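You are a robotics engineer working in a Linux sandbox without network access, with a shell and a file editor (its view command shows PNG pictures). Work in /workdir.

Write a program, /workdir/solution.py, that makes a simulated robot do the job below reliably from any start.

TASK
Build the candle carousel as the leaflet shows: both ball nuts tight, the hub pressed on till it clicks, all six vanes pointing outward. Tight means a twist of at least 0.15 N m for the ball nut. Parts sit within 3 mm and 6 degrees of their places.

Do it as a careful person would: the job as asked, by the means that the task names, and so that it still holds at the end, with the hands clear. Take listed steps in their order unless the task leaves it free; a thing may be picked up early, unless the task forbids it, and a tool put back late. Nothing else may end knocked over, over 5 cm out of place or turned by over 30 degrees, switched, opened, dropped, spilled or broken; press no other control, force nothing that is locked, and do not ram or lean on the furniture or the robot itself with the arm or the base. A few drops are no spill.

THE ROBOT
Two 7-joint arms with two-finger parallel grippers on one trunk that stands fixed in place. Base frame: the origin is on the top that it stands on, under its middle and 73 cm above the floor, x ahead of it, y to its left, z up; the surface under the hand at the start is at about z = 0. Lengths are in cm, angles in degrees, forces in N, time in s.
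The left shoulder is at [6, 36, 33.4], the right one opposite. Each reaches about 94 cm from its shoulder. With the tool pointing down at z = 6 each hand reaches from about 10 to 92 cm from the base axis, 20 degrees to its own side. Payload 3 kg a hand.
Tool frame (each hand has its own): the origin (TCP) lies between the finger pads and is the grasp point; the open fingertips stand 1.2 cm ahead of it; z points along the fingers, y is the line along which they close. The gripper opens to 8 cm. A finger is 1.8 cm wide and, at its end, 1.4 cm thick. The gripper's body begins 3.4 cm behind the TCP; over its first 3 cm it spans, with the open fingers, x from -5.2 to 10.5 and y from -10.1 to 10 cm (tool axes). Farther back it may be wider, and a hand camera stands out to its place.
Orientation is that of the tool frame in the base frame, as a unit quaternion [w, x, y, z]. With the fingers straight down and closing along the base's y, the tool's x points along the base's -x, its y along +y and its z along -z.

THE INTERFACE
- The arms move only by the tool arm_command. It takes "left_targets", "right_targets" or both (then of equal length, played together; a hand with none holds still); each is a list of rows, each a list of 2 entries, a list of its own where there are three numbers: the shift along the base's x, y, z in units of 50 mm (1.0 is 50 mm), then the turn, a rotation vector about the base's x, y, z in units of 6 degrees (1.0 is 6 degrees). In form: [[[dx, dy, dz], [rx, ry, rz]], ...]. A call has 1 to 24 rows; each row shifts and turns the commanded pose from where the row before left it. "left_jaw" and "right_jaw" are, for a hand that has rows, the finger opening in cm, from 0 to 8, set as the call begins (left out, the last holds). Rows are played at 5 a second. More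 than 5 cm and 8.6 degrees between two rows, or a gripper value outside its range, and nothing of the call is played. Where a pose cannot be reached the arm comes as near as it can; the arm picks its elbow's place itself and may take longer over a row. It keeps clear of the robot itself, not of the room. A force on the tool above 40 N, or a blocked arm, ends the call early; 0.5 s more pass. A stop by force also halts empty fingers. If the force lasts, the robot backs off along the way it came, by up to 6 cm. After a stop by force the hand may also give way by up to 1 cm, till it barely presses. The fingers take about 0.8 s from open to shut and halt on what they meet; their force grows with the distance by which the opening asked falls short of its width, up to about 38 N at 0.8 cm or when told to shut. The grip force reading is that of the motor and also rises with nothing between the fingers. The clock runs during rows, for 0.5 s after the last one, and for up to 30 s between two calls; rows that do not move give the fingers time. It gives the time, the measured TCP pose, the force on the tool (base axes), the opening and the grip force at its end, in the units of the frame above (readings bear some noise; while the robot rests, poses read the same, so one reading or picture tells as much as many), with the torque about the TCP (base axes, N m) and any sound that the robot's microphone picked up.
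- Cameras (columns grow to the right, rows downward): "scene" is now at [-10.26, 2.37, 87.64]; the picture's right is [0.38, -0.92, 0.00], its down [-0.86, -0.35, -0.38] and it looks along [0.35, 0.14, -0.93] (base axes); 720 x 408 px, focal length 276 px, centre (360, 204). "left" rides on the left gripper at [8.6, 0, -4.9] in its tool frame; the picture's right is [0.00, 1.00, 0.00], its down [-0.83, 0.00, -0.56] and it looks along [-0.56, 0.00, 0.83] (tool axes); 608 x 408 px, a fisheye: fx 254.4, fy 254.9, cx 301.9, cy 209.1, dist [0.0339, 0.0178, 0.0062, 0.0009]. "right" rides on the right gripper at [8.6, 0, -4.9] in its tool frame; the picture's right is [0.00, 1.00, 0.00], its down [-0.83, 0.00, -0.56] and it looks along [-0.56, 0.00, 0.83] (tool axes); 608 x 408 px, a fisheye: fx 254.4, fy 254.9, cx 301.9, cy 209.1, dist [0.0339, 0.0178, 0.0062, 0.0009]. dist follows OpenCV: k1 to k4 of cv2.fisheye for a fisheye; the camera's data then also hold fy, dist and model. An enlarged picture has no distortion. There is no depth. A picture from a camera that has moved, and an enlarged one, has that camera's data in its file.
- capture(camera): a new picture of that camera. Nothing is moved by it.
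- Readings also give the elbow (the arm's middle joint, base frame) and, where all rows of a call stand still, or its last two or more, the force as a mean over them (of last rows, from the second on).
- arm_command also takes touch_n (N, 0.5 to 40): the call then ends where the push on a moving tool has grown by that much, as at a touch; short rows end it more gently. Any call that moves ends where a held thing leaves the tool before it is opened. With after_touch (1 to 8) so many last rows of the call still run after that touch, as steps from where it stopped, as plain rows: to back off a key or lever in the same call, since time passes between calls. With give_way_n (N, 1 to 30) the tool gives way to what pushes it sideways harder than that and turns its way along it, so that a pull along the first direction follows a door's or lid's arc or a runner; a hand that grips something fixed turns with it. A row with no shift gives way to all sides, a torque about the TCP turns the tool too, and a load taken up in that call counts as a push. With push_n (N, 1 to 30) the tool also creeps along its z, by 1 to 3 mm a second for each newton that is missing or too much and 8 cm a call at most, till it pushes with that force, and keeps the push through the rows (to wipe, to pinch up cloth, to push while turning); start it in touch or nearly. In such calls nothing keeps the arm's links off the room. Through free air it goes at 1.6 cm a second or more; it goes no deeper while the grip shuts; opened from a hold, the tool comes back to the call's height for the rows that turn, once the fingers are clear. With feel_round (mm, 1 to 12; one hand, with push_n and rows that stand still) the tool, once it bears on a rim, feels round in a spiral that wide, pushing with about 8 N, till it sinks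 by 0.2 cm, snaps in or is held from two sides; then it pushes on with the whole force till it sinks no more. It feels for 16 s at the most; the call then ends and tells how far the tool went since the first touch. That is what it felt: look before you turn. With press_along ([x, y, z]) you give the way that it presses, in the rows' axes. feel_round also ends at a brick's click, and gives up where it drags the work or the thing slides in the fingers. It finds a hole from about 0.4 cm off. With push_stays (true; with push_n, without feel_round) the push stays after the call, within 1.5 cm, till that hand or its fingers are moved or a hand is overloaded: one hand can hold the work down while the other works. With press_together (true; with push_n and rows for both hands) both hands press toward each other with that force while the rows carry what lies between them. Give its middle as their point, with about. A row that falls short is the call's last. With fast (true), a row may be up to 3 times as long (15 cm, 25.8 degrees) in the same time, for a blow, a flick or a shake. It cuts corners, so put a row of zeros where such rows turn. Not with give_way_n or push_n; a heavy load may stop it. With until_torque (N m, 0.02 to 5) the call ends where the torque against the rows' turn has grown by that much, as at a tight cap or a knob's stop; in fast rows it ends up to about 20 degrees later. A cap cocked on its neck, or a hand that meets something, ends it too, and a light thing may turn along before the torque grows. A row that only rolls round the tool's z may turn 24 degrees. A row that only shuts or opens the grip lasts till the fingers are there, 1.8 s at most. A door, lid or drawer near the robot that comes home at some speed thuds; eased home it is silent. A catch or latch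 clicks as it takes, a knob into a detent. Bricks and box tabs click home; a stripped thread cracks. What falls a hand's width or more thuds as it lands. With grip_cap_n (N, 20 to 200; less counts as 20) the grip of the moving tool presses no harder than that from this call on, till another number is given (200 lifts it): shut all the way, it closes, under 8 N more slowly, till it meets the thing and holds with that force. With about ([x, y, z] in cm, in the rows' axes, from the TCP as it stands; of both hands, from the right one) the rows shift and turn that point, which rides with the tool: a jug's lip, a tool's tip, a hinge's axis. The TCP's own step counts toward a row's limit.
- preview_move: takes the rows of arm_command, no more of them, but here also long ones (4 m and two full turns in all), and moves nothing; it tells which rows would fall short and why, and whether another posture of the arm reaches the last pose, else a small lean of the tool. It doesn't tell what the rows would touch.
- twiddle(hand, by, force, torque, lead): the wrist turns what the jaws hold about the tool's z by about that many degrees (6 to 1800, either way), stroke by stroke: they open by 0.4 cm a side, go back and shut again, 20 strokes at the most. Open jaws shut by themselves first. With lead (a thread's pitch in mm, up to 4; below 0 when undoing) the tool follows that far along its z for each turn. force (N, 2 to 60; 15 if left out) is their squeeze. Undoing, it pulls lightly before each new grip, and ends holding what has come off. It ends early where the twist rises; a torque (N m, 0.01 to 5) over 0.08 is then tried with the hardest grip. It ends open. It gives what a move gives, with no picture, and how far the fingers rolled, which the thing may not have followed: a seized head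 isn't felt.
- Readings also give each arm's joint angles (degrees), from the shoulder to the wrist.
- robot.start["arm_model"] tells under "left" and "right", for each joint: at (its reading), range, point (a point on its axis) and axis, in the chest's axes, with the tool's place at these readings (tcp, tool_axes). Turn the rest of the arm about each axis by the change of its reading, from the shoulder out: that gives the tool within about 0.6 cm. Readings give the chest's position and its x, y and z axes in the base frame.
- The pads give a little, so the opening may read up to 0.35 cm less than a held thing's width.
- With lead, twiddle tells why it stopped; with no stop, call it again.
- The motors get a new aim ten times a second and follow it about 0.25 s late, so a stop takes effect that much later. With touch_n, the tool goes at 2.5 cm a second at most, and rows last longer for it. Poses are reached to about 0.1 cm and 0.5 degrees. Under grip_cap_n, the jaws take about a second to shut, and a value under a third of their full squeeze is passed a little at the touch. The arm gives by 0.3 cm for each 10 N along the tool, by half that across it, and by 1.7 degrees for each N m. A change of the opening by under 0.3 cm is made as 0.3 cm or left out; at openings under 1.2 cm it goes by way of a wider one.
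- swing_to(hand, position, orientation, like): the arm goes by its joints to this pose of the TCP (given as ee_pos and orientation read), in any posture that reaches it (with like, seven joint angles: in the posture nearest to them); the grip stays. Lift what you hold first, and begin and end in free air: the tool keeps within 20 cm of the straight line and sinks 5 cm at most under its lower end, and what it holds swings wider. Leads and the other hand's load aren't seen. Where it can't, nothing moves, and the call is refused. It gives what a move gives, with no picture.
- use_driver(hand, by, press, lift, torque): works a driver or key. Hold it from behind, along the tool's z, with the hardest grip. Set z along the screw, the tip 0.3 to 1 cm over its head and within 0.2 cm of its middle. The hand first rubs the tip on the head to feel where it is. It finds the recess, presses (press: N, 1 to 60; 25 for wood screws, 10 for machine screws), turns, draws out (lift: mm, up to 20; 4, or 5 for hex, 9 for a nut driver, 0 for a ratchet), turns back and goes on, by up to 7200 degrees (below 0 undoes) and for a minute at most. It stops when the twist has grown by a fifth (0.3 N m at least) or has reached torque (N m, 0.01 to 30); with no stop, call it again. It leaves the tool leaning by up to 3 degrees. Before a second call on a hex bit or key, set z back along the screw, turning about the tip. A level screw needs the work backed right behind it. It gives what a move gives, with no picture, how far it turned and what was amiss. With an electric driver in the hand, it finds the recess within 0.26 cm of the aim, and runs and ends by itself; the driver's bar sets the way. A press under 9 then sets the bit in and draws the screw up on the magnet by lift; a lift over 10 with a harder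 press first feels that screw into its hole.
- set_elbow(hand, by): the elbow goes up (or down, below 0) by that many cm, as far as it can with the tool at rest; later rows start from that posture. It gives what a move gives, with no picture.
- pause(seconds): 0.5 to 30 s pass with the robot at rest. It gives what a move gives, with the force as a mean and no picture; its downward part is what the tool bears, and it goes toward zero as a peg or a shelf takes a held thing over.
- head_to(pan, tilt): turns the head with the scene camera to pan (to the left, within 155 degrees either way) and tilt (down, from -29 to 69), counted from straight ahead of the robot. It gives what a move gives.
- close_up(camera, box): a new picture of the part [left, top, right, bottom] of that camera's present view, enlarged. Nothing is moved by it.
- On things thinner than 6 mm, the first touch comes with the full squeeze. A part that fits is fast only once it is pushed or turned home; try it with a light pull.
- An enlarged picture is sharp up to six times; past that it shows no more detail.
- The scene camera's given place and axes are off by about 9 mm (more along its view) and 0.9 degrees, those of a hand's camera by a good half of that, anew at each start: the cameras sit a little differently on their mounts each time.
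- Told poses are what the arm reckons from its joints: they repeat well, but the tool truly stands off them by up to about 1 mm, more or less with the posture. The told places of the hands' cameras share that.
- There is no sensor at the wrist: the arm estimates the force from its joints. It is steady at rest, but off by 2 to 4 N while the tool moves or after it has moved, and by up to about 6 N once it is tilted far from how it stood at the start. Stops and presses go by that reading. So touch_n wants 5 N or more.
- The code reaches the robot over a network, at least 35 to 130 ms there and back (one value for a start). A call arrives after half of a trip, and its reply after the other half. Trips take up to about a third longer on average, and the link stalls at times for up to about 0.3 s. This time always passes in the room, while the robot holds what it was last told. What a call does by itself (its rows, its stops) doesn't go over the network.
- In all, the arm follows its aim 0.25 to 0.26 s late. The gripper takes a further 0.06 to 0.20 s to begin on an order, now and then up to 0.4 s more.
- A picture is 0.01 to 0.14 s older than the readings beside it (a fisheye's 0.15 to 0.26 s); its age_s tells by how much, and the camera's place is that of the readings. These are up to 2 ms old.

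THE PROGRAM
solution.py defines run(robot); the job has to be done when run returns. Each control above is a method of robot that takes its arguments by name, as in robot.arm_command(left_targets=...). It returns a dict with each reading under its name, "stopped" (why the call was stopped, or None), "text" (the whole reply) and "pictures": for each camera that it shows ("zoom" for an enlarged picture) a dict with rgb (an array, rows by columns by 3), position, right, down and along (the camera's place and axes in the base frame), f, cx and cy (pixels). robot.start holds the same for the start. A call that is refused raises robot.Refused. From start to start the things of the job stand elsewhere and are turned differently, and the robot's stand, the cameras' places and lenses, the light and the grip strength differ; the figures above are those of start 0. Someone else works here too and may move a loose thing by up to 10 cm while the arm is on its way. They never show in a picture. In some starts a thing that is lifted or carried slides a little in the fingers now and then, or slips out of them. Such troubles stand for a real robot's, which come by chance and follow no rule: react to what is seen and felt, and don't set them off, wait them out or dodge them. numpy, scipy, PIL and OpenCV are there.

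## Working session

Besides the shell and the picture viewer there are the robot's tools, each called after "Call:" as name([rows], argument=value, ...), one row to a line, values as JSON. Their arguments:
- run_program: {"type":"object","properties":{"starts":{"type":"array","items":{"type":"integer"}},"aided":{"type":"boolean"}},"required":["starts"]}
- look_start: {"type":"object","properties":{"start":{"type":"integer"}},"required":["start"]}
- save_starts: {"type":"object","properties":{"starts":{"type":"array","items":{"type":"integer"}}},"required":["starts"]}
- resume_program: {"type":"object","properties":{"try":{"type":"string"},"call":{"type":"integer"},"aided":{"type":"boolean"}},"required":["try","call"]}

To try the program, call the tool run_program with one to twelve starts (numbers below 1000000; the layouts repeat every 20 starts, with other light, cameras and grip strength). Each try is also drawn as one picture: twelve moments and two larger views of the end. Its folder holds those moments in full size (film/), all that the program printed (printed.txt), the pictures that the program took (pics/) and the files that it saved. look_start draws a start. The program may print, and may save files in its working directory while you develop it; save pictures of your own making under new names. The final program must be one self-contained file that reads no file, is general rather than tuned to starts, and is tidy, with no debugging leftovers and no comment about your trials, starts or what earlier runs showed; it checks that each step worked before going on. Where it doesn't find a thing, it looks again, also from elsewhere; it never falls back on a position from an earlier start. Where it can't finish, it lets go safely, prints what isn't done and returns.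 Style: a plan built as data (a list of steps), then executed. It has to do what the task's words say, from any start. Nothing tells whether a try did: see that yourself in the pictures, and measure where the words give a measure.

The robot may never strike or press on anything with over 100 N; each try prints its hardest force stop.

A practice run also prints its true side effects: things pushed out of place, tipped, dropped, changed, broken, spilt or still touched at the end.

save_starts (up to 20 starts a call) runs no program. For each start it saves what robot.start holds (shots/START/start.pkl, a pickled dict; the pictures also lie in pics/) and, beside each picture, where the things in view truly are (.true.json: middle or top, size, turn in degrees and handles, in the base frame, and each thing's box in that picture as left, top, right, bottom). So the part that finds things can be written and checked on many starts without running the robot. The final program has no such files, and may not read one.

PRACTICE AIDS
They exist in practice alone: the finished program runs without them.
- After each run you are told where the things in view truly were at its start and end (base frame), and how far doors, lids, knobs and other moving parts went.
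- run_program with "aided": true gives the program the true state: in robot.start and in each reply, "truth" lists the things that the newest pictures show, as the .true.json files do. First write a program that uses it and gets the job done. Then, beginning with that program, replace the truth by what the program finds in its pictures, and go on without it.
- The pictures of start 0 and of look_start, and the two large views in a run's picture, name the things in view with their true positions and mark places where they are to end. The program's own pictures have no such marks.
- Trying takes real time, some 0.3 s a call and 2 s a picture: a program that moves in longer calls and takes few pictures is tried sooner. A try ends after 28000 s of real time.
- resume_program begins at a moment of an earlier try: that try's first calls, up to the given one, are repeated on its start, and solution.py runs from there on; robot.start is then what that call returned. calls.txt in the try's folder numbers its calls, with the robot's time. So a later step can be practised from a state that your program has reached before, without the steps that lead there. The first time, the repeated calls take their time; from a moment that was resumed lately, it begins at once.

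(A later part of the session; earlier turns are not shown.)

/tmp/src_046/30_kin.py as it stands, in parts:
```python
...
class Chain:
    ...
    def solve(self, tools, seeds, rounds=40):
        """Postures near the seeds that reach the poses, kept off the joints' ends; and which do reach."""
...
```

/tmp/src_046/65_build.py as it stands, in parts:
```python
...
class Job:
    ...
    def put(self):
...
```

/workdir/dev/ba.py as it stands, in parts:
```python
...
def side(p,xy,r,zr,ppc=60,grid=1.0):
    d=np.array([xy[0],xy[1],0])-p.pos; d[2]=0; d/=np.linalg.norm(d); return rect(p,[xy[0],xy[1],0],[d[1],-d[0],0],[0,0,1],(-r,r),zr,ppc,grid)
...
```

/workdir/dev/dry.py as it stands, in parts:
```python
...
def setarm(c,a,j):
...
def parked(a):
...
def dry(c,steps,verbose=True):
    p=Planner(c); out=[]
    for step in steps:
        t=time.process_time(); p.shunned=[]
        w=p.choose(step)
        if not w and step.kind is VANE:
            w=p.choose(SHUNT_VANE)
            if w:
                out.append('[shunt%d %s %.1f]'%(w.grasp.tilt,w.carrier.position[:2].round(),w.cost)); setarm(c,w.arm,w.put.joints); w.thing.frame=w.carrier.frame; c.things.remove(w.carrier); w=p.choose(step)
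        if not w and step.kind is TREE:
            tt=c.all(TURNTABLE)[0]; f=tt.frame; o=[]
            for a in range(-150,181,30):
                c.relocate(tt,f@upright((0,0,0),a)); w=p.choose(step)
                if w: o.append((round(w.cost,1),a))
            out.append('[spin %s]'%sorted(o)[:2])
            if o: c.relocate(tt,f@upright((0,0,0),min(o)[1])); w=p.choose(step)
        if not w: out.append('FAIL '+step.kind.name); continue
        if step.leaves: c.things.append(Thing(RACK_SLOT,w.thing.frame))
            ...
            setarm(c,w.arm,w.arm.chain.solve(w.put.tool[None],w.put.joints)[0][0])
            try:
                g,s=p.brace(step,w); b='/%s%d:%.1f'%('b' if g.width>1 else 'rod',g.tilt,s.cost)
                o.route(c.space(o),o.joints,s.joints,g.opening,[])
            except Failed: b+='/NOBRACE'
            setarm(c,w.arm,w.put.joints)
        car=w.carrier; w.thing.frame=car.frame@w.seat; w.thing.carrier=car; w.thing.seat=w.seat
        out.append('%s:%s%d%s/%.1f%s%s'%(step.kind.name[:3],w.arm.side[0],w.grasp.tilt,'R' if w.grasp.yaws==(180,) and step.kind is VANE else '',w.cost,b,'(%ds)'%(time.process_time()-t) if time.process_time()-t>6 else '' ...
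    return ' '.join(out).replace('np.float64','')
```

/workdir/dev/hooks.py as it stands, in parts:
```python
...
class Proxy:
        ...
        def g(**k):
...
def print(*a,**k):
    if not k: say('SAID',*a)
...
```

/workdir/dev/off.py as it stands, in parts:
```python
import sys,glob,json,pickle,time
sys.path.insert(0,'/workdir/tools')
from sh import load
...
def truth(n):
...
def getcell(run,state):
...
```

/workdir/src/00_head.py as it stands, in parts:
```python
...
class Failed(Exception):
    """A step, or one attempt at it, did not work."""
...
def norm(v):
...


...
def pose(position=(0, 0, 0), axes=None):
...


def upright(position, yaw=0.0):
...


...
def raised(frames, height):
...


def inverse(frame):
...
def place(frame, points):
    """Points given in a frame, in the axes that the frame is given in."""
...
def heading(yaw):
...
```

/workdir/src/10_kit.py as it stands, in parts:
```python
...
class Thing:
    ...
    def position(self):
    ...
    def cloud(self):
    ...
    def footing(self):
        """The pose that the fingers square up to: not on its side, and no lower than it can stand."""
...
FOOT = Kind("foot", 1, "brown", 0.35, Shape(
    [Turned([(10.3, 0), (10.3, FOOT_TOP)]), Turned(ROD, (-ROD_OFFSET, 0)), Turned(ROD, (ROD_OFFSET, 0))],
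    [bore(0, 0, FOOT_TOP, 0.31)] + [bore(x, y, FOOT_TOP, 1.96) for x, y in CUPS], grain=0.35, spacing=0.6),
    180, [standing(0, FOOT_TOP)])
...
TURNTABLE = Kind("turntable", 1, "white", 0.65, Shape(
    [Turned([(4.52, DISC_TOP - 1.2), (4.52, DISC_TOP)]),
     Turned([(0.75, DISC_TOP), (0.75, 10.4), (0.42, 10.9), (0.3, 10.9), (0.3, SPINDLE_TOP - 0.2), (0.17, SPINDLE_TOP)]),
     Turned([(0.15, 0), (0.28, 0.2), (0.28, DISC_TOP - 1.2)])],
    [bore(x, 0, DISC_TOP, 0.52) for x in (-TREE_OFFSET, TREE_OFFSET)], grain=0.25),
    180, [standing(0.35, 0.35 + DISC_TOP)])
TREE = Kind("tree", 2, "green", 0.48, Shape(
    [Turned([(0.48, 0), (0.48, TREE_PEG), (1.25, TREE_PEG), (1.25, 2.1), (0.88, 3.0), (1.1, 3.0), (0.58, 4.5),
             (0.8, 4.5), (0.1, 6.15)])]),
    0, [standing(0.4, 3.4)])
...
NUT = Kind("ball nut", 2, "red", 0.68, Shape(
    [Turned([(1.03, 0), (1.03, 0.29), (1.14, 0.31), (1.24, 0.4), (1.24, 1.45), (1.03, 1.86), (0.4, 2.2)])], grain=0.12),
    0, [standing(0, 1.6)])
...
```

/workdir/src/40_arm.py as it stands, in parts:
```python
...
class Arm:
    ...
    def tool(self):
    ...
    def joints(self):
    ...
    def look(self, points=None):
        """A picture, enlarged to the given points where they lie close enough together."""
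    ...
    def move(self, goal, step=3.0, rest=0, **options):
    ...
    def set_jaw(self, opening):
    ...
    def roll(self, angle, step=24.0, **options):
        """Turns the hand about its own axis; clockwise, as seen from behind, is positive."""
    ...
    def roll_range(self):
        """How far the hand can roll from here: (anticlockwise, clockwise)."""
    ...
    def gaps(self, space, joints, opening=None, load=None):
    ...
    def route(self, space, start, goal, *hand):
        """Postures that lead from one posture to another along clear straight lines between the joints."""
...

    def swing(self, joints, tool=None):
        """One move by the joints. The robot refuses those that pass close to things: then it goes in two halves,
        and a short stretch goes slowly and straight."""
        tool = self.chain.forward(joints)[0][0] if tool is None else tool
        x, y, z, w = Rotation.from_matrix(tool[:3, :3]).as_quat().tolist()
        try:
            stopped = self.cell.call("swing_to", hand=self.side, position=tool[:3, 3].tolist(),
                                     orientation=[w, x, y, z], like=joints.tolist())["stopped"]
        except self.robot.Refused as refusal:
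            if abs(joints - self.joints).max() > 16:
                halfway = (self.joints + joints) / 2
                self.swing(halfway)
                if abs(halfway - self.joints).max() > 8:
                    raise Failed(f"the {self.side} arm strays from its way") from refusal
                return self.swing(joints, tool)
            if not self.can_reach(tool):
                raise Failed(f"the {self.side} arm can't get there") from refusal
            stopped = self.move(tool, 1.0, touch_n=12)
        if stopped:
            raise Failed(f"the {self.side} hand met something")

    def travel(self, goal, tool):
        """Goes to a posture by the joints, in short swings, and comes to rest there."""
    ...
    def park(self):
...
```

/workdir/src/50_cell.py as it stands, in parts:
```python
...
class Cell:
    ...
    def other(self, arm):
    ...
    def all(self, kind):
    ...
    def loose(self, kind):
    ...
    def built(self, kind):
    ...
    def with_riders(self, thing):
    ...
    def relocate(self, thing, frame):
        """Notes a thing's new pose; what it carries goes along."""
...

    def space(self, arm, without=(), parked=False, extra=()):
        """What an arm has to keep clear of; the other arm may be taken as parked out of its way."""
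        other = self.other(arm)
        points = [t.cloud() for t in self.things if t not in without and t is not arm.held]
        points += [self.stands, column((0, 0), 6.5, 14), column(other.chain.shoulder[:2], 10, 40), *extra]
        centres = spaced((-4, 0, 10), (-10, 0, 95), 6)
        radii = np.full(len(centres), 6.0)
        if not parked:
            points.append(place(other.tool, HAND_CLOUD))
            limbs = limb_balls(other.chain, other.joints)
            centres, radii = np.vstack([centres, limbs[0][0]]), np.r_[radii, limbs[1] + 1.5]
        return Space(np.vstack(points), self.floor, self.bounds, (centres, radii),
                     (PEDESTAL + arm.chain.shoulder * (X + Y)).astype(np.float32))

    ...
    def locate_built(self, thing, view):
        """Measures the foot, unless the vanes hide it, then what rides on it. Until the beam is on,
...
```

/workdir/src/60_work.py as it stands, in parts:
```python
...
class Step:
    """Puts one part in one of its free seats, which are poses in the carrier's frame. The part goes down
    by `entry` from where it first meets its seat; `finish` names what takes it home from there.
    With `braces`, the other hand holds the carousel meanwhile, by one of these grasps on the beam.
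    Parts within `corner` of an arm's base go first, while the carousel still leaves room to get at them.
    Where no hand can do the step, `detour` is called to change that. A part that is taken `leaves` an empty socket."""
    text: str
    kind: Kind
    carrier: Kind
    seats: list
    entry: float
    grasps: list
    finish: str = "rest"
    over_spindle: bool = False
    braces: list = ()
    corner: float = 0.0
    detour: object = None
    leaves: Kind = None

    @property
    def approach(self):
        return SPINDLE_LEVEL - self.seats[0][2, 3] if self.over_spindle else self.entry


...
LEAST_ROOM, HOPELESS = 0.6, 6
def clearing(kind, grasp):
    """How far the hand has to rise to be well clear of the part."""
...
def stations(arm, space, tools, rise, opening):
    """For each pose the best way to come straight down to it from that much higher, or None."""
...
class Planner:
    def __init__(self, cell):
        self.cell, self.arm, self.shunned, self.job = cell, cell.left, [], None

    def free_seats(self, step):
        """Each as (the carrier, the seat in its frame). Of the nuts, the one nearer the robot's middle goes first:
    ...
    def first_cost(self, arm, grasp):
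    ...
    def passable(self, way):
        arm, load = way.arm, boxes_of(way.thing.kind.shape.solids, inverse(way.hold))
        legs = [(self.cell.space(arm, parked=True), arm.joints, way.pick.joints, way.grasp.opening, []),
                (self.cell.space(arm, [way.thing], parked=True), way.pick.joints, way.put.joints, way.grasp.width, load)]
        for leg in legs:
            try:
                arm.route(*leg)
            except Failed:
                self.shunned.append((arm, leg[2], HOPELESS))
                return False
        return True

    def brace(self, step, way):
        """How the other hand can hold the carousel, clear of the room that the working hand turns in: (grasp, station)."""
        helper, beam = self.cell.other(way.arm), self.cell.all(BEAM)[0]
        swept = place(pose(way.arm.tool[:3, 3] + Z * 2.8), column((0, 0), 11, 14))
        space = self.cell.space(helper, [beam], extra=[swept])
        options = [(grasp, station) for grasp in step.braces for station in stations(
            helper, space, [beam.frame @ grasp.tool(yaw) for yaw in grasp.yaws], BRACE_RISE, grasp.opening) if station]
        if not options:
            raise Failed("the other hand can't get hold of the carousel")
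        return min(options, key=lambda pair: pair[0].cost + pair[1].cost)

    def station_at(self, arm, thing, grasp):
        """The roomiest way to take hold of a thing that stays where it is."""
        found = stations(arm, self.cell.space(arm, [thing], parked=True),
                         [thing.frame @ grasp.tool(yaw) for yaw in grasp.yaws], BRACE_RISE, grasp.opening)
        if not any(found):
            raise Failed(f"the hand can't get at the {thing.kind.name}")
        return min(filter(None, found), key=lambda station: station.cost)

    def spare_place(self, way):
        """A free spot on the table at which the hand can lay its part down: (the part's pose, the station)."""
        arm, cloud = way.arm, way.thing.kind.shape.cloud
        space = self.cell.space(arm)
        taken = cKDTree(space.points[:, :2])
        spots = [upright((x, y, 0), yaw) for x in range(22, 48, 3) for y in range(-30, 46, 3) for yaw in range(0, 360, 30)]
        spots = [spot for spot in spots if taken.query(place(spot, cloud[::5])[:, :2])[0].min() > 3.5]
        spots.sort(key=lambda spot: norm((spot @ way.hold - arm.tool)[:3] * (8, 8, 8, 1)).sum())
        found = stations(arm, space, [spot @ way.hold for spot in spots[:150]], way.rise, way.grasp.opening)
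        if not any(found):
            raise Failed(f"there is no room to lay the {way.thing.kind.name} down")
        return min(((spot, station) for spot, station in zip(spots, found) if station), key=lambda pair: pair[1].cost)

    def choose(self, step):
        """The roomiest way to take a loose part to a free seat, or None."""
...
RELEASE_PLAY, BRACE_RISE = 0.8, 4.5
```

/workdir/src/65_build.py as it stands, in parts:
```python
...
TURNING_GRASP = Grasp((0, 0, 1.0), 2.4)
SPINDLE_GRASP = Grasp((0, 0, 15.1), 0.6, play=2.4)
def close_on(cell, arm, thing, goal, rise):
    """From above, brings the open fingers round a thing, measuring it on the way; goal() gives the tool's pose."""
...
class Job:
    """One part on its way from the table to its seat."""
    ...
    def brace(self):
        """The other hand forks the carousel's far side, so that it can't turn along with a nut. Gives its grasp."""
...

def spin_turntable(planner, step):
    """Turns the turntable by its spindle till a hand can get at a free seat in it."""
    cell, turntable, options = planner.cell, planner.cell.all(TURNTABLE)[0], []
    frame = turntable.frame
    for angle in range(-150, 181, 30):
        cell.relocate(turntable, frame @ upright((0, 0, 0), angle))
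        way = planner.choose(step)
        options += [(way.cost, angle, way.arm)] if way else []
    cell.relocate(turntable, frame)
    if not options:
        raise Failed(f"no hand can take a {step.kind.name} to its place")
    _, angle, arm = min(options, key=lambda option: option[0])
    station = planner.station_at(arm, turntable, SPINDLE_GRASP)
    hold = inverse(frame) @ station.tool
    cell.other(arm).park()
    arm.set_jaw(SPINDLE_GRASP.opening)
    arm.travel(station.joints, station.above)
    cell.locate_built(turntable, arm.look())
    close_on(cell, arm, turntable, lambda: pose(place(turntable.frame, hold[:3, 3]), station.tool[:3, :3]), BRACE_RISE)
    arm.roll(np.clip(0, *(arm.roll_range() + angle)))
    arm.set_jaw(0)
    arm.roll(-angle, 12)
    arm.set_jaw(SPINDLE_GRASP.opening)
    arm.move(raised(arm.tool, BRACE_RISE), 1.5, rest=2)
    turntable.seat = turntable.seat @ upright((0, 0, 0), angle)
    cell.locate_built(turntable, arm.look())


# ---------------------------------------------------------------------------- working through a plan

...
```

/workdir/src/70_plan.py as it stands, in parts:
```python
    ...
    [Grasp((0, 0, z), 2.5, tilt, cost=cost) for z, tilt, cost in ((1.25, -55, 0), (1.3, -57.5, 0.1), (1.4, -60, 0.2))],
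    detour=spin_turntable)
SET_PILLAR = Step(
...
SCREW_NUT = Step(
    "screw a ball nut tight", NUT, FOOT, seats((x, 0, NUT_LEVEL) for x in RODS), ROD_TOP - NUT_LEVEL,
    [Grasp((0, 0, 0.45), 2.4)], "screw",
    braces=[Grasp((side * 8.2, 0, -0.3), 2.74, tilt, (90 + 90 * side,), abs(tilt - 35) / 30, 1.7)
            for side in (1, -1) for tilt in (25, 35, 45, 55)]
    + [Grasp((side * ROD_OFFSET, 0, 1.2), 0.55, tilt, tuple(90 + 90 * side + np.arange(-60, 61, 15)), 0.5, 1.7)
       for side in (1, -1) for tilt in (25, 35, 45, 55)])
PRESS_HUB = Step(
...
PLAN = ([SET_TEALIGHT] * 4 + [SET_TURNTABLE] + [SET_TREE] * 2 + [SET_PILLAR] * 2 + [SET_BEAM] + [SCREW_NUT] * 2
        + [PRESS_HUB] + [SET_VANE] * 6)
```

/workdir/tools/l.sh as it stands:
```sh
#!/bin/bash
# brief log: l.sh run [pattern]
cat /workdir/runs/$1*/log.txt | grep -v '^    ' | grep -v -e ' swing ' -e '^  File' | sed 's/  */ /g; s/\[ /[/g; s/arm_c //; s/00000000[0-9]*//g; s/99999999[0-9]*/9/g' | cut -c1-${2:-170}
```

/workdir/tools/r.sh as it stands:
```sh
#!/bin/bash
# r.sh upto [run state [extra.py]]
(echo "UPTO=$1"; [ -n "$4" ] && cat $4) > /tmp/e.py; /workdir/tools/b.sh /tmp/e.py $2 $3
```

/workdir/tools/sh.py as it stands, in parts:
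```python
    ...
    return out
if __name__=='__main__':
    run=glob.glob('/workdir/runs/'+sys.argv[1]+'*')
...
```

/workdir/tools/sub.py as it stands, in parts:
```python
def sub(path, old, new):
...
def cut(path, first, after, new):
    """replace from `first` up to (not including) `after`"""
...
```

```bash
cd /workdir && cat > /tmp/p9.py <<'E'
exec(open('/workdir/dev/dry.py').read())
def prebuild(c,steps):
    p=Planner(c)
    for step in steps:
        car,seat=p.free_seats(step)[0]; t=c.loose(step.kind)[0]; t.frame=car.frame@seat; t.carrier=car; t.seat=seat
if __name__=='__main__':
  for r in sys.argv[1:]:
    c=getcell('046_start'+r,0); prebuild(c,PLAN[:10]); p=Planner(c); g=SCREW_NUT.grasps[0]; holds=[g.tool(y) for y in g.yaws]
    o=[]
    for a in c.arms:
        for t in c.loose(NUT):
            f=stations(a,c.space(a,[t],parked=True),[t.footing()@h for h in holds],clearing(NUT,g),g.opening)
            o.append((a.side[0],'pick',t.position[:2].round().tolist(),sum(map(bool,f)),round(min([s.cost for s in f if s],default=9),1)))
        for seat in SCREW_NUT.seats:
            fr=c.all(FOOT)[0].frame@seat
            f=stations(a,c.space(a,parked=True),[fr@h for h in holds],SCREW_NUT.approach+2,g.width+.8)
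            o.append((a.side[0],'put',fr[:2,3].round().tolist(),round(norm(fr[:2,3]-a.chain.shoulder[:2]),1),sum(map(bool,f)),round(min([s.cost for s in f if s],default=9),1)))
    print(r,str(o).replace('np.float64','').replace("'",''))
E
python3 /tmp/p9.py 20 21 22 24 26 27 28 29 30 31 32 33
```

```text
20 [(l, pick, [27.0, -10.0], 24, (0.0)), (l, pick, [21.0, -21.0], 23, (0.0)), (l, put, [34.0, 22.0], (31.4), 18, (0.8)), (l, put, [33.0, 6.0], (40.2), 15, (0.0)), (r, pick, [27.0, -10.0], 24, (0.1)), (r, pick, [21.0, -21.0], 17, (1.3)), (r, put, [34.0, 22.0], (64.5), 18, (0.0)), (r, put, [33.0, 6.0], (50.4), 15, (0.0))]
21 [(l, pick, [32.0, -25.0], 24, (0.0)), (l, pick, [27.0, -27.0], 23, (0.1)), (l, put, [34.0, 16.0], (34.4), 18, (0.1)), (l, put, [34.0, 0.0], (45.3), 16, (0.0)), (r, pick, [32.0, -25.0], 18, (1.3)), (r, pick, [27.0, -27.0], 18, (1.3)), (r, put, [34.0, 16.0], (58.8), 18, (0.0)), (r, put, [34.0, 0.0], (45.6), 16, (0.0))]
22 [(l, pick, [26.0, -25.0], 23, (0.0)), (l, pick, [42.0, -34.0], 23, (0.0)), (l, put, [28.0, -1.0], (42.9), 15, (0.0)), (l, put, [28.0, 15.0], (30.3), 11, (1.1)), (r, pick, [26.0, -25.0], 17, (1.3)), (r, pick, [42.0, -34.0], 24, (0.0)), (r, put, [28.0, -1.0], (41.9), 16, (0.0)), (r, put, [28.0, 15.0], (55.5), 18, (0.0))]
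24 [(l, pick, [26.0, -26.0], 23, (0.0)), (l, pick, [44.0, -33.0], 23, (0.0)), (l, put, [27.0, -2.0], (43.7), 15, (0.0)), (l, put, [31.0, 13.0], (33.9), 18, (0.3)), (r, pick, [26.0, -26.0], 18, (1.3)), (r, pick, [44.0, -33.0], 24, (0.0)), (r, put, [27.0, -2.0], (40.0), 16, (0.0)), (r, put, [31.0, 13.0], (55.0), 18, (0.0))]
26 [(l, pick, [24.0, -23.0], 24, (0.0)), (l, pick, [44.0, -17.0], 24, (0.0)), (l, put, [32.0, 9.0], (37.5), 17, (0.0)), (l, put, [36.0, 24.0], (32.5), 18, (0.5)), (r, pick, [24.0, -23.0], 18, (1.3)), (r, pick, [44.0, -17.0], 24, (0.0)), (r, put, [32.0, 9.0], (52.3), 18, (0.0)), (r, put, [36.0, 24.0], (67.5), 18, (0.0))]
27 [(l, pick, [24.0, -16.0], 24, (0.0)), (l, pick, [18.0, -15.0], 24, (0.1)), (l, put, [29.0, 6.0], (37.8), 17, (0.0)), (l, put, [30.0, 22.0], (27.8), 0, 9), (r, pick, [24.0, -16.0], 18, (0.9)), (r, pick, [18.0, -15.0], 17, (1.3)), (r, put, [29.0, 6.0], (48.3), 16, (0.0)), (r, put, [30.0, 22.0], (62.7), 18, (0.0))]
28 [(l, pick, [33.0, -19.0], 24, (0.0)), (l, pick, [25.0, -16.0], 24, (0.0)), (l, put, [34.0, 26.0], (29.6), 7, (1.8)), (l, put, [35.0, 10.0], (38.7), 15, (0.0)), (r, pick, [33.0, -19.0], 24, (0.6)), (r, pick, [25.0, -16.0], 18, (1.3)), (r, put, [34.0, 26.0], (67.8), 18, (0.0)), (r, put, [35.0, 10.0], (54.6), 18, (0.0))]
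29 [(l, pick, [27.0, -23.0], 24, (0.0)), (l, pick, [21.0, -23.0], 12, (0.0)), (l, put, [31.0, -1.0], (44.4), 16, (0.0)), (l, put, [35.0, 14.0], (36.7), 18, (0.0)), (r, pick, [27.0, -23.0], 18, (1.3)), (r, pick, [21.0, -23.0], 13, (1.3)), (r, put, [31.0, -1.0], (42.9), 15, (0.0)), (r, put, [35.0, 14.0], (57.9), 18, (0.0))]
30 [(l, pick, [24.0, -25.0], 23, (0.0)), (l, pick, [32.0, -30.0], 23, (0.0)), (l, put, [29.0, 14.0], (32.2), 18, (0.6)), (l, put, [33.0, -2.0], (46.0), 16, (0.0)), (r, pick, [24.0, -25.0], 17, (1.3)), (r, pick, [32.0, -30.0], 18, (0.8)), (r, put, [29.0, 14.0], (54.8), 18, (0.0)), (r, put, [33.0, -2.0], (43.4), 16, (0.0))]
31 [(l, pick, [34.0, -24.0], 24, (0.0)), (l, pick, [31.0, -14.0], 24, (0.0)), (l, put, [36.0, 24.0], (32.5), 18, (0.6)), (l, put, [37.0, 8.0], (41.4), 15, (0.0)), (r, pick, [34.0, -24.0], 24, (1.1)), (r, pick, [31.0, -14.0], 24, (0.1)), (r, put, [36.0, 24.0], (67.0), 18, (0.0)), (r, put, [37.0, 8.0], (53.8), 18, (0.0))]
32 [(l, pick, [34.0, -14.0], 24, (0.0)), (l, pick, [24.0, -11.0], 24, (0.0)), (l, put, [31.0, 24.0], (28.0), 0, 9), (l, put, [35.0, 9.0], (39.2), 16, (0.0)), (r, pick, [34.0, -14.0], 24, (0.0)), (r, pick, [24.0, -11.0], 24, (0.8)), (r, put, [31.0, 24.0], (65.5), 18, (0.0)), (r, put, [35.0, 9.0], (53.3), 18, (0.0))]
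33 [(l, pick, [24.0, -33.0], 0, 9), (l, pick, [25.0, -17.0], 24, (0.0)), (l, put, [36.0, -0.0], (47.2), 15, (0.0)), (l, put, [37.0, 15.0], (37.5), 17, (0.0)), (r, pick, [24.0, -33.0], 10, (1.3)), (r, pick, [25.0, -17.0], 18, (1.0)), (r, put, [36.0, -0.0], (46.8), 16, (0.0)), (r, put, [37.0, 15.0], (60.0), 18, (0.0))]
```

```bash
cd /workdir && cat > /tmp/p10.py <<'E'
exec(open('/workdir/dev/off.py').read())
t=truth(0); print(type(t), str(t)[:600])
E
python3 /tmp/p10.py; grep -l "push_n" dev/*.py; grep -n "push_n" dev/e*.py | cut -c1-220; grep -l "push_n" runs/*/log.txt | tr '\n' ' '
```

```text
<class 'dict'> {'time_s': 0.0, 'things': [{'name': 'carousel foot', 'centre': [33.6, 14.2, 7.4], 'size': [20.5, 20.5, 14.7], 'yaw': -93.0, 'tilt': 0, 'foot_top_z': [0.0, 14.7], 'box': [345, 152, 405, 210]}, {'name': 'tall tealight', 'centre': [16.7, 0.8, 1.0], 'size': [3.8, 3.8, 1.9], 'yaw': -102.0, 'tilt': 0, 'foot_top_z': [0.0, 1.9], 'box': [388, 233, 401, 246]}, {'name': 'tall tealight', 'centre': [25.9, -2.5, 1.0], 'size': [3.8, 3.8, 1.9], 'yaw': -90.0, 'tilt': 0, 'foot_top_z': [0.0, 1.9], 'box': [407, 212, 419, 225]}, {'name': 'tall tealight', 'centre': [10.5, -2.3, 1.0], 'size': [3.8, 3.8, 1.9], 'yaw':
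runs/023_start3/log.txt runs/024_start3/log.txt runs/033_start3/log.txt runs/035_start3/log.txt runs/037_start3/log.txt runs/041_start3/log.txt runs/046_start20/log.txt runs/046_start21/log.txt runs/046_start22/log.txt runs/046_start28/log.txt runs/046_start29/log.txt runs/046_start31/log.txt runs/046_start33/log.txt 
```

```bash
cd /workdir && cat > /tmp/p10.py <<'E'
exec(open('/workdir/dev/off.py').read())
for n in range(20):
    f=[t for t in truth(n)['things'] if 'foot' in t['name']][0]; c=np.array(f['centre'][:2]); d=heading(f['yaw'])[:2]*7.8; l=c+d*np.sign(d[1])
    print(n,c,f['yaw'],l.round(1),norm(l-(6,36)).round(1))
E
python3 /tmp/p10.py; for r in 023 024 033 035 037 041; do echo == $r; grep "push_n" runs/${r}_start3/log.txt | cut -c1-190 | head -3; done; tools/l.sh 046_start20 150 | grep -n -A28 "WAY ball" | sed -n 1,75p
```

```text
0 [33.6 14.2] -93.0 [34. 22.] 31.3
1 [33.8  7.9] -90.0 [33.8 15.7] 34.4
2 [28.   7.2] -88.0 [27.7 15. ] 30.2
3 [31.6  5.5] -97.0 [32.6 13.2] 35.0
4 [29.2  5.4] -104.0 [31.1 13. ] 34.1
5 [29.8  5.8] -83.0 [28.8 13.5] 32.0
6 [34.2 16.8] -105.0 [36.2 24.3] 32.4
7 [29.6 14.1] -93.0 [30.  21.9] 27.8
8 [34.4 18. ] -86.0 [33.9 25.8] 29.7
9 [33.   6.5] -107.0 [35.3 14. ] 36.6
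10 [30.9  6. ] -78.0 [29.3 13.6] 32.3
11 [36.4 16.1] -88.0 [36.1 23.9] 32.5
12 [33.  16.7] -79.0 [31.5 24.4] 28.0
13 [36.7  7.6] -94.0 [37.2 15.4] 37.4
14 [34.9 14.1] -93.0 [35.3 21.9] 32.5
15 [31.1  5.3] -102.0 [32.7 12.9] 35.3
16 [28.7  6.2] -95.0 [29.4 14. ] 32.1
17 [36.4  6.5] -88.0 [36.1 14.3] 37.1
18 [33.3 13.9] -90.0 [33.3 21.7] 30.8
19 [36.8  5.1] -99.0 [38.  12.8] 39.5
== 023
  #436 arm_c l 3 {'push_n': 15} t 749.8 [30.5  -2.18 15.59] F [-7.4  6.1 16.3] g 2.41  
  #438 arm_c l 3 {'push_n': 15} t 751.3 [30.52 -2.2  15.52] F [-6.5  4.7 13.5] g 2.42  
  #440 arm_c l 3 {'push_n': 15} t 752.7 [30.63 -2.26 15.49] F [-4.9  2.8 16.1] g 2.44  
== 024
  #433 arm_c l 5 {'push_n': 25, 'until_torque': 0.3} t 761.1 [30.6  -2.24 15.47] F [-4.6  4.1 25.1] g 2.37  
  #435 arm_c l 5 {'push_n': 25, 'until_torque': 0.3} t 763.5 [30.6  -2.29 15.11] F [-4.7  2.2 23.6] g 2.38  
  #437 arm_c l 5 {'push_n': 25, 'until_torque': 0.3} t 765.7 [30.61 -2.36 14.88] F [-3.5  0.6 21.1] g 2.39  
== 033
  #542 arm_c r 3 {'push_n': 8, 'feel_round': 3, 'press_along': [0, 0, -1]} t 820.5 [30.97 -2.62 15.95] F [2.4 1.5 9.1] g 2.37  
== 035
  #526 arm_c r 3 {'push_n': 8, 'feel_round': 3, 'press_along': [0, 0, -1]} t 807.5 [31.1  -2.07 15.49] F [-6.5  0.4  6.4] g 2.37  
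== 037
  #726 arm_c r 3 {'push_n': 8, 'feel_round': 3, 'press_along': [0, 0, -1]} t 1109.5 [29.63  3.13 20.33] F [-1.3  0.9  1.8] g 0.71 in row 3 (right hand): it sank and bears again, or is held f
== 041
  #686 arm_c r 3 {'push_n': 8, 'feel_round': 3, 'press_along': [0, 0, -1]} t 1045.8 [29.6   3.3  20.58] F [ 0.3 -1.3  0. ] g 0.71 in row 3 (right hand): it sank and bears again, or is held f
431:WAY ball nut [27. -9.71 -0.03] right tilt 0.0 yaws 60 87 cost 0.6 0.08 0.0 [51. 9. -0. 166. -0. 5. -9.] [57. 6. -0. 136. -0. 38. -30.] cpu 0.66
432- #499 r 2 {'right_jaw': 3.8} t 755.6 [39.03 -39. 53.95] F [-2.5 1.2 1.1] g 3.83 
433- fit ball nut [92] m 0.94 [27.04 -9.69 -0.1 ] d [0.04 0.02 -0.07] [0. 0. -0.] lean 0.02
434- #505 r 1 t 762.0 [27.02 -9.72 5.11] F [-1.2 -0.9 2.2] g 3.83 
435- #506 r 9 {'touch_n': 8} t 764.3 [27. -9.76 1.84] F [-2. 1.2 0.3] g 3.83 
436- fit ball nut [93, 92] m 0.86 [26.99 -9.73 -0.05] d [-0.05 -0.04 0.05] [-0. 0. 0.] lean 0.02
437- #508 r 3 t 765.6 [26.94 -9.68 1.57] F [-2.2 0.4 1.1] g 3.83 
438- #509 r 3 t 766.8 [26.94 -9.67 1.58] F [-2.1 0.3 1.2] g 3.83 
439- #510 r 3 t 767.9 [27. -9.79 1.58] F [-1.4 -0.5 1.4] g 3.83 
440- #511 r 3 t 769.1 [27.02 -9.69 1.64] F [-1.4 -0.3 1. ] g 3.83 
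441- #512 r 3 t 770.2 [27.02 -9.69 1.64] F [-1.5 -0.4 1.1] g 3.83 
442- #513 r 2 {'right_jaw': 0.0} t 771.6 [27.04 -9.79 1.65] F [-3.2 0. 1.3] g 2.4 
443- #514 r 5 t 773.1 [27. -9.76 5.07] F [-1.5 -0.2 0. ] g 2.4 
444- fit ball nut [94] m 0.66 [27.02 -9.73 3.36] d [0. 0.01 -0.01] [-0.1 0.1 0. ] lean 0.23
445- fit ball nut [94] m 0.66 [26.99 -9.77 3.37] d [-0.02 -0.03 0.01] [-1.7 0.7 -0. ] lean 1.94
446- fit ball nut [95] m 0.73 [33.29 6.42 16.5 ] d [0. -0.02 -0.02] [0. -0. 0.] lean 0.4
447- fit ball nut [95] m 0.76 [33.33 6.8 16.43] d [0.04 0.36 -0.09] [18.5 -1.1 -0. ] lean 18.07
448- fit foot [95] m 0.77 [33.7 14.22 -0.06] d [0.02 0.03 0.05] [0. 0. -0.3] lean 0.02
449- #520 r 1 t 780.0 [33.2 6.4 17.91] F [-2.7 -1. 1.7] g 2.4 
450- #521 r 5 t 781.6 [33.24 6.42 16.84] F [-2.1 -1.1 2.7] g 2.4 
451- fit ball nut [96] m 0.61 [33.23 6.43 15.13] d [-0.01 -0.02 0.02] [0.2 0. -0. ] lean 0.36
452- fit ball nut [96] m 0.61 [33.23 6.42 15.15] d [-0.01 -0.02 0.03] [1. -0.1 -0. ] lean 1.09
453- fit foot [96, 95] m 0.74 [33.67 14.23 -0.09] d [-0.03 0.01 -0.03] [0. 0. 0.1] lean 0.04
454- #523 r 3 t 783.3 [33.24 6.43 16.58] F [-1.7 -1.3 1.5] g 2.4 
455- #524 r 3 t 784.5 [33.23 6.44 16.53] F [-2.8 -0.6 0.6] g 2.4 
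456- #525 r 3 t 785.6 [33.23 6.45 16.56] F [-2.2 -0.3 0.5] g 2.4 
457- #526 r 8 {'touch_n': 7} t 788.0 [33.18 6.42 15.75] F [-1.9 0.1 1. ] g 2.38 
458- #527 r 7 {'touch_n': 5} t 789.2 [33.18 6.42 15.75] F [-1.4 1. 1.2] g 2.38 in row 4 (right hand): the force on the tool changed by as much as was a 
459- #528 r 2 {'right_jaw': 3.8} t 790.4 [33.18 6.42 15.74] F [-1.6 1.5 0.6] g 3.77 
--
539:WAY ball nut [20.83 -20.87 -0.04] left tilt 0.0 yaws 15 116 cost 1.53 0.0 0.79 [75. 33. -0. 118. -0. 29. 90.] [-26. -46. 63. 166. 53. 53. 106.] cpu 1.
540- #612 l 2 {'left_jaw': 3.8} t 930.8 [34.11 22.57 18.08] F [-1.3 -3.5 0.2] g 3.84 
541- fit ball nut [101] m 0.93 [20.85 -20.84 -0.09] d [0.02 0.03 -0.05] [0. -0. 0.] lean 0.01
542- #619 l 1 t 941.2 [20.79 -20.81 5.14] F [-0.9 -1. 0.4] g 3.84 
543- #620 l 9 {'touch_n': 8} t 943.5 [20.88 -20.74 1.8 ] F [0. -1.6 0.8] g 3.84 
544- fit ball nut [102, 101] m 0.9 [20.82 -20.83 -0.06] d [-0.04 0.01 0.04] [-0. -0. -0.] lean 0.02
545- #622 l 3 t 944.8 [20.8 -20.85 1.55] F [-0.5 -2.6 0.6] g 3.84 
546- #623 l 3 t 946.0 [20.81 -20.85 1.64] F [-1.3 -2. 0.9] g 3.84 
547- #624 l 2 {'left_jaw': 0.0} t 947.3 [20.85 -20.84 1.62] F [-1.1 -2. 0.7] g 2.48 
548- #625 l 5 t 948.9 [20.84 -20.85 5.15] F [-1.3 -1.8 -0.5] g 2.48 
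549- fit ball nut [103] m 0.72 [20.75 -20.84 3.47] d [-0.06 0.02 0. ] [0. -0.2 0. ] lean 0.2
550- fit ball nut [103] m 0.71 [20.77 -20.84 3.47] d [-0.04 0.02 -0.01] [0.2 -0.8 0. ] lean 0.87
551- fit ball nut [104] m 0.78 [34.15 21.84 16.56] d [0. 0. -0.01] [-0. -0. -0.] lean 0.11
552- fit ball nut [104] m 0.8 [34.14 21.85 16.54] d [0. 0.01 -0.02] [-0.4 -0.3 -0. ] lean 0.58
553- fit foot [104] m 0.67 [33.56 14.24 -0.12] d [-0.13 0.15 -0.08] [0. 0. 0.] lean 0.08
554- #632 l 1 t 957.4 [34.06 22.12 17.79] F [-1.2 -1.2 -0.2] g 2.48 
555- #633 l 5 t 958.9 [34. 22.1 16.75] F [-1.2 -0.5 2. ] g 2.48 
556- fit ball nut [105] m 0.61 [34. 22. 15.07] d [-0.02 -0. 0.01] [0. -0. 0.] lean 0.14
557- fit ball nut [105] m 0.61 [34. 21.99 15.08] d [-0.01 -0.02 0.01] [-0.2 -0.2 -0. ] lean 0.35
558- fit foot [105, 104] m 0.72 [33.55 14.23 -0.14] d [-0. -0.01 -0.01] [0.1 0.1 0.2] lean 0.07
559- #635 l 3 t 960.6 [34.02 22.12 16.47] F [-1.2 -0.4 2.8] g 2.48 
560- #636 l 3 t 961.8 [34.02 22.12 16.48] F [-1.2 -0.4 2.7] g 2.48 
561- #637 l 3 t 962.9 [34.13 22.15 16.47] F [-0.8 -0.3 1.6] g 2.48 
562- #638 l 3 t 964.0 [34.05 22.13 16.46] F [-0.2 -0.2 1.3] g 2.48 
563- #639 l 3 t 965.2 [34.05 22.13 16.46] F [-0.2 -0.2 1.3] g 2.48 
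564- #640 l 8 {'touch_n': 7} t 967.4 [34.02 22.13 15.72] F [-0.6 -1.8 2.2] g 2.48 
565- #641 l 7 {'touch_n': 5} t 968.4 [34.02 22.13 15.72] F [-0.1 -1.5 1.8] g 2.48 in row 2 (left hand): the force on the tool changed by as much as was as
566- #642 l 2 {'left_jaw': 3.8} t 969.5 [34.01 22.13 15.71] F [-0.7 -1.5 1.9] g 3.79 
567- #643 l 3 t 970.7 [34.05 22.05 16.23] F [-0.8 -0.9 1.3] g 3.79 
```

```bash
cd /workdir && cat tools/sub.py && cat > /tmp/ed.py <<'E'
import sys; sys.path.insert(0,'/workdir/tools')
from sub import *
s=open('/workdir/src/65_build.py').read()
a=s.index('def spin_turntable'); b=s.index('# ---------------------------------------------------------------------------- working through a plan')
s=s[:a]+'''def swivel(planner, step, thing, handle, grasp, angles):
    """Turns a thing about an upright handle on it, by that one of the angles that leaves the best way to do a step.
    Gives the job if that is best done as things stand."""
    cell, frame, axis, options = planner.cell, thing.frame, pose(handle.position), []

    def turned(angle, start):
        return axis @ upright((0, 0, 0), angle) @ inverse(axis) @ start

    for angle in angles:
        cell.relocate(thing, turned(angle, frame))
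        way = planner.choose(step)
        if way:
            options.append((way.cost + bool(angle) * (0.2 + abs(angle) / 200 + 2 * cell.is_crowded(thing)), angle, way))
    cell.relocate(thing, frame)
    if not options:
        raise Failed(f"no hand can take a {step.kind.name} to its place")
    _, angle, way = min(options, key=lambda option: option[0])
    if not angle:
        return Job(planner, step, way)
    arm, station = planner.station_at(handle, grasp)
    hold = inverse(frame) @ station.tool
    cell.other(arm).park()
    arm.set_jaw(grasp.opening)
    arm.travel(station.joints, station.above)
    cell.locate_built(thing, arm.look())
    close_on(cell, arm, thing, lambda: pose(place(thing.frame, hold[:3, 3]), station.tool[:3, :3]), BRACE_RISE)
    arm.roll(np.clip(0, *(arm.roll_range() + angle)))
    arm.set_jaw(0)
    arm.roll(-angle, min(12, abs(angle) / 8))
    arm.set_jaw(grasp.opening)
    arm.move(raised(arm.tool, BRACE_RISE), 1.5, rest=2)
    cell.relocate(thing, turned(angle, thing.frame))
    if thing.carrier:
        thing.seat = thing.seat @ upright((0, 0, 0), angle)
    else:
        planner.swivelled -= angle
    cell.locate_built(thing, arm.look())
    return None


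def spin_turntable(planner, step):
    turntable = planner.cell.all(TURNTABLE)[0]
    return swivel(planner, step, turntable, turntable, SPINDLE_GRASP, range(-150, 181, 30))


def swivel_carousel(planner, step):
    """A little way, by the nut that is already tight and in the sense that tightens it."""
    foot, nuts = planner.cell.all(FOOT)[0], planner.cell.built(NUT)
    angles = [-angle for angle in (8, 16, 24) if nuts and planner.swivelled + angle <= 24]
    return swivel(planner, step, foot, (nuts or [foot])[0], TURNING_GRASP, [0] + angles)


'''+s[b:]
s=s.replace('''    way = planner.choose(step)
    if way:
        return Job(planner, step, way)
    if step.detour and planner.cell.loose(step.kind):
        return step.detour(planner, step)
    raise''','''    way = planner.choose(step)
    if way and way.put.cost <= step.bearable:
        return Job(planner, step, way)
    if step.detour and planner.cell.loose(step.kind):
        return step.detour(planner, step)
    raise''')
open('/workdir/src/65_build.py','w').write(s)
s=open('/workdir/src/60_work.py').read()
s=s.replace('''    Where no hand can do the step, `detour` is called to change that. A part that is taken `leaves` an empty socket."""''','''    Where no hand can do the step, or none at a `bearable` cost, `detour` is called to change that.
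    A part that is taken `leaves` an empty socket."""''')
s=s.replace('''    detour: object = None
''','''    detour: object = None
    bearable: float = np.inf
''')
s=s.replace('''        self.cell, self.arm, self.shunned, self.job = cell, cell.left, [], None
''','''        self.cell, self.arm, self.shunned, self.job, self.swivelled = cell, cell.left, [], None, 0
''')
a=s.index('    def station_at'); b=s.index('    def spare_place')
s=s[:a]+'''    def station_at(self, thing, grasp):
        """The roomiest way to take hold of a thing that stays where it is: (arm, station)."""
        options = [(arm, station) for arm in self.cell.arms for station in stations(
            arm, self.cell.space(arm, [thing], parked=True), [thing.frame @ grasp.tool(yaw) for yaw in grasp.yaws],
            BRACE_RISE, grasp.opening) if station]
        if not options:
            raise Failed(f"no hand can get at the {thing.kind.name}")
        return min(options, key=lambda pair: self.first_cost(pair[0], grasp) + pair[1].cost)

'''+s[b:]
open('/workdir/src/60_work.py','w').write(s)
s=open('/workdir/src/50_cell.py').read()
s=s.replace('''    def space(self, arm''','''    def is_crowded(self, thing):
        """Whether a thing that stands on the table comes up against anything else there."""
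        others = np.vstack([self.stands] + [t.cloud() for t in self.things if t not in self.with_riders(thing)])
        return not thing.carrier and cKDTree(others).query(thing.cloud())[0].min() < 0.6

    def space(self, arm''')
open('/workdir/src/50_cell.py','w').write(s)
s=open('/workdir/src/70_plan.py').read()
s=s.replace('''       for side in (1, -1) for tilt in (25, 35, 45, 55)])''','''       for side in (1, -1) for tilt in (25, 35, 45, 55)],
    corner=21, detour=swivel_carousel, bearable=0.45)''')
s=s.replace('''    detour=spin_turntable)''','''    detour=spin_turntable, bearable=2.0)''')
open('/workdir/src/70_plan.py','w').write(s)
s=open('/workdir/dev/dry.py').read()
s=s.replace('''        if not w and step.kind is TREE:''','''        if step.kind is NUT and c.built(NUT) and (not w or w.put.cost>step.bearable):
            ft=c.all(FOOT)[0]; f=ft.frame; ax=pose(c.built(NUT)[0].position); o=[]; T=lambda a: ax@upright((0,0,0),a)@inverse(ax)@f
            for a in (0,-8,-16,-24):
                c.relocate(ft,T(a)); w=p.choose(step)
                if w: o.append((round(w.cost+bool(a)*(.2+abs(a)/200+2*c.is_crowded(ft)),1),a))
            out.append('[swivel %s]'%o); c.relocate(ft,f); out.append(p.station_at(c.built(NUT)[0],TURNING_GRASP)[0].side)
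            if o: c.relocate(ft,T(min(o)[1])); w=p.choose(step)
        if (not w or w.put.cost>step.bearable) and step.kind is TREE:''')
s+='''
def prebuild(c,steps):
    p=Planner(c)
    for step in steps:
        car,seat=p.free_seats(step)[0]; t=c.loose(step.kind)[0]; t.frame=car.frame@seat; t.carrier=car; t.seat=seat
'''
open('/workdir/dev/dry.py','w').write(s)
E
python3 /tmp/ed.py; cat > /tmp/p8.py <<'E'
exec(open('/workdir/dev/dry.py').read())
for r in sys.argv[1:]:
    c=getcell('046_start'+r,0); t=time.process_time(); prebuild(c,PLAN[:10]); o=dry(c,PLAN[10:]); print(r,o,'cpu %d'%(time.process_time()-t),flush=True)
E
(timeout 560 python3 /tmp/p8.py 20 21 22 24 26 27 > /tmp/o1 2>&1 & timeout 560 python3 /tmp/p8.py 28 29 30 31 32 33 > /tmp/o2 2>&1; wait); cat /tmp/o1 /tmp/o2
```

```text
def sub(path, old, new):
    path=path if path.startswith('/') else '/workdir/'+path
    s=open(path).read()
    assert s.count(old)==1, (path, s.count(old), old)
    open(path,'w').write(s.replace(old,new))
def cut(path, first, after, new):
    """replace from `first` up to (not including) `after`"""
    path=path if path.startswith('/') else '/workdir/'+path
    s=open(path).read(); a=s.index(first); b=s.index(after,a) if after else len(s)
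    open(path,'w').write(s[:a]+new+s[b:])
20 bal:r0/0.6/rod55:0.6 [swivel [((1.1), 0), ((0.9), -8), ((0.5), -16), ((0.5), -24)]] left bal:l0/0.2/b35:0.4 hub:l0/0.2 van:l0/0.5 van:r0/1.9 van:l15/2.6(10s) van:l15/3.7 van:l-15/4.2 [shunt-54 [30. 40.] 3.1] van:l15/3.9 cpu 32
21 bal:r0/2.2/rod55:0.7 bal:l0/0.7/b35:1.0 hub:l0/0.3 van:r-25/3.4 van:l15/4.5 van:r0/1.0 van:r15/2.5 van:l0/3.3 van:l0/2.9 cpu 15
22 bal:r0/0.6/rod55:0.8 [swivel [((1.4), 0), ((1.2), -8), ((0.8), -16), ((0.5), -24)]] left bal:l0/0.2/b35:1.6(6s) hub:l0/0.3 van:r-15/3.4 van:l15/4.3 van:r0/1.0 van:r15/2.6 van:l0/3.3 van:l0/2.9 cpu 20
24 bal:r0/0.6/rod55:0.7 bal:l0/0.9/b35:1.3 hub:l0/0.3 van:r-36/3.9 van:l15/4.2 van:r0/0.8 van:r0/1.9 van:l0/3.3 van:l0/3.5 cpu 15
26 bal:r0/0.5/b35:0.7 [swivel [((0.9), 0), ((0.5), -8), ((0.5), -16), ((0.5), -24)]] left bal:l0/0.2/b35:0.3/NOBRACE(34s) hub:l0/0.2 van:l0/0.5 van:r0/1.7 van:l15/2.5(10s) van:l15/3.9 van:l-15/4.3 [shunt-54 [30. 40.] 3.2] van:l15/4.1(14s) cpu 72
27 bal:r0/1.7/rod55:0.7 [swivel [((2.6), -8), ((1.4), -16), ((0.8), -24)]] left bal:l0/0.4/b25:0.3 hub:l0/0.2 van:l0/0.5 van:r0/1.5 van:l-15/2.8 van:l15/3.8 van:l-15/4.2 [shunt-54 [35. 40.] 3.3] van:r0/2.8 cpu 25
28 bal:r0/1.1/rod55:0.6 [swivel [((2.1), 0), ((1.3), -8), ((0.8), -16), ((0.5), -24)]] left bal:l0/0.2/b35:0.4(6s) hub:l0/0.2 van:l0/0.5 van:r0/1.6 van:l15/2.8(9s) van:l15/3.8 van:l-15/4.2 [shunt-54 [30. 40.] 3.6] van:l15/3.9 cpu 32
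29 bal:r0/2.2/b35:0.8 bal:l0/0.6/b35:1.1 hub:l0/0.2 van:r-25/3.5 van:l15/4.3 van:r0/1.0 van:r15/2.5 van:l0/3.3 van:l0/2.9 cpu 17
30 bal:r0/1.6/rod55:0.9 [swivel [((0.9), 0), ((0.9), -8), ((0.5), -16), ((0.5), -24)]] left bal:l0/0.2/b35:0.5(6s) hub:l0/1.7 van:r-36/3.3(8s) van:l15/4.3 van:r0/0.8 van:r0/1.5 van:l0/3.3 van:l0/4.1 cpu 28
31 bal:r0/0.7/rod55:0.6 [swivel [((0.9), 0), ((0.6), -8), ((0.5), -16), ((0.5), -24)]] left bal:l0/0.2/b35:0.5 hub:l0/0.2 van:l0/0.5 van:r0/1.7 van:l15/2.5(11s) van:l15/3.7 van:l-15/4.2 [shunt-54 [30. 40.] 3.0] van:l15/3.9 cpu 33
32 bal:r0/0.5/rod55:0.7 [swivel [((2.6), -8), ((1.3), -16), ((0.7), -24)]] left bal:l0/0.4/b25:1.0 hub:l0/0.2 van:l0/0.6 van:r0/1.6 van:l-15/2.9 van:l15/3.8 van:l-15/4.2 [shunt-54 [30. 40.] 3.4] van:l15/3.9 cpu 25
33 bal:r0/2.2/b35:0.8 bal:l0/0.6/b35:1.0 hub:l0/0.3 van:r-36/2.9 van:l15/4.2 van:r0/1.0 van:r15/2.4 van:l0/3.3 van:l0/2.9 cpu 20
```

```bash
cd /workdir && sed -i 's/bearable=0.45/bearable=0.7/' src/70_plan.py && cat > /tmp/p9.py <<'E'
exec(open('/workdir/dev/dry.py').read())
c=getcell('046_start26',0); prebuild(c,PLAN[:11]); ft=c.all(FOOT)[0]; f=ft.frame; ax=pose(c.built(NUT)[0].position)
for ang in (0,-8,-16,-24):
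    c.relocate(ft,ax@upright((0,0,0),ang)@inverse(ax)@f)
    p=Planner(c); w=p.choose(SCREW_NUT); o=c.other(w.arm); setarm(c,o,parked(o)); setarm(c,w.arm,w.arm.chain.solve(w.put.tool[None],w.put.joints)[0][0])
    g,s=p.brace(SCREW_NUT,w); sp=c.space(o); t=time.process_time()
    print(ang,g.tilt,g.width,s.joints.round(),s.above[:3,3],o.joints.round(),o.gaps(sp,np.array([o.joints,s.joints]),g.opening,[]))
    try: print(len(o.route(sp,o.joints,s.joints,g.opening,[])))
    except Failed: print('fail')
    print(time.process_time()-t)
E
python3 /tmp/p9.py
```

```text
0 55 2.74 [  70.    5.  -11.  142.  147.   24. -157.] [32.11  8.64 18.13] [ -5. -39.  -0. 124.  -0.  95.  -5.] [3.  2.4]
3
6.768464883999999
-8 35 2.74 [ 28.   9.  27. 153. -13. -15.   1.] [32.05  8.74 18.2 ] [ -5. -39.  -0. 124.  -0.  95.  -5.] [3.   2.47]
2
0.30074871899999955
-16 35 2.74 [ 66.   7.  -6. 153.   0. -16.   1.] [31.98  8.77 18.2 ] [ -5. -39.  -0. 124.  -0.  95.  -5.] [3.   2.47]
2
1.8999863070000007
-24 35 2.74 [107.  10. -45. 153.   3. -15.  11.] [31.92  8.82 18.2 ] [ -5. -39.  -0. 124.  -0.  95.  -5.] [3.   2.47]
fail
32.423697549
```

```bash
cd /workdir && cat > /tmp/ed.py <<'E'
import sys; sys.path.insert(0,'/workdir/tools')
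from sub import *
cut('src/60_work.py','''        if not options:
            raise Failed("the other hand can't get hold''','''    def station_at''','''        options.sort(key=lambda pair: pair[0].cost + pair[1].cost + abs(pair[1].joints[2]) / 100)
        for grasp, station in options[:12:3]:
            if helper.finds_way(self.cell.space(helper), helper.joints, station.joints, grasp.opening, []):
                return grasp, station
        raise Failed("the other hand can't get hold of the carousel")

''')
cut('src/60_work.py','''        for leg in legs:
            try:''','''    def brace''','''        for leg in legs:
            if not arm.finds_way(*leg):
                self.shunned.append((arm, leg[2], HOPELESS))
                return False
        return True

''')
sub('src/40_arm.py','''    def swing(self, joints''','''    def finds_way(self, *leg):
        try:
            return bool(self.route(*leg))
        except Failed:
            return False

    def swing(self, joints''')
E
python3 /tmp/ed.py; python3 /tmp/p9.py; tools/r.sh 19
```

```text
0 55 2.74 [  70.    5.  -11.  142.  147.   24. -157.] [32.11  8.64 18.13] [ -5. -39.  -0. 124.  -0.  95.  -5.] [3.  2.4]
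3
6.590228406000001
-8 35 2.74 [ 28.   9.  27. 153. -13. -15.   1.] [32.05  8.74 18.2 ] [ -5. -39.  -0. 124.  -0.  95.  -5.] [3.   2.47]
2
0.27234298000000123
-16 35 2.74 [ 66.   7.  -6. 153.   0. -16.   1.] [31.98  8.77 18.2 ] [ -5. -39.  -0. 124.  -0.  95.  -5.] [3.   2.47]
2
1.8632164580000001
-24 55 2.74 [ -32.   57.   83.  149. -145.   50.  103.] [31.87  8.76 18.13] [ -5. -39.  -0. 124.  -0.  95.  -5.] [3.  2.4]
3
8.941783320999996
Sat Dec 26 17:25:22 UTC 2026
```

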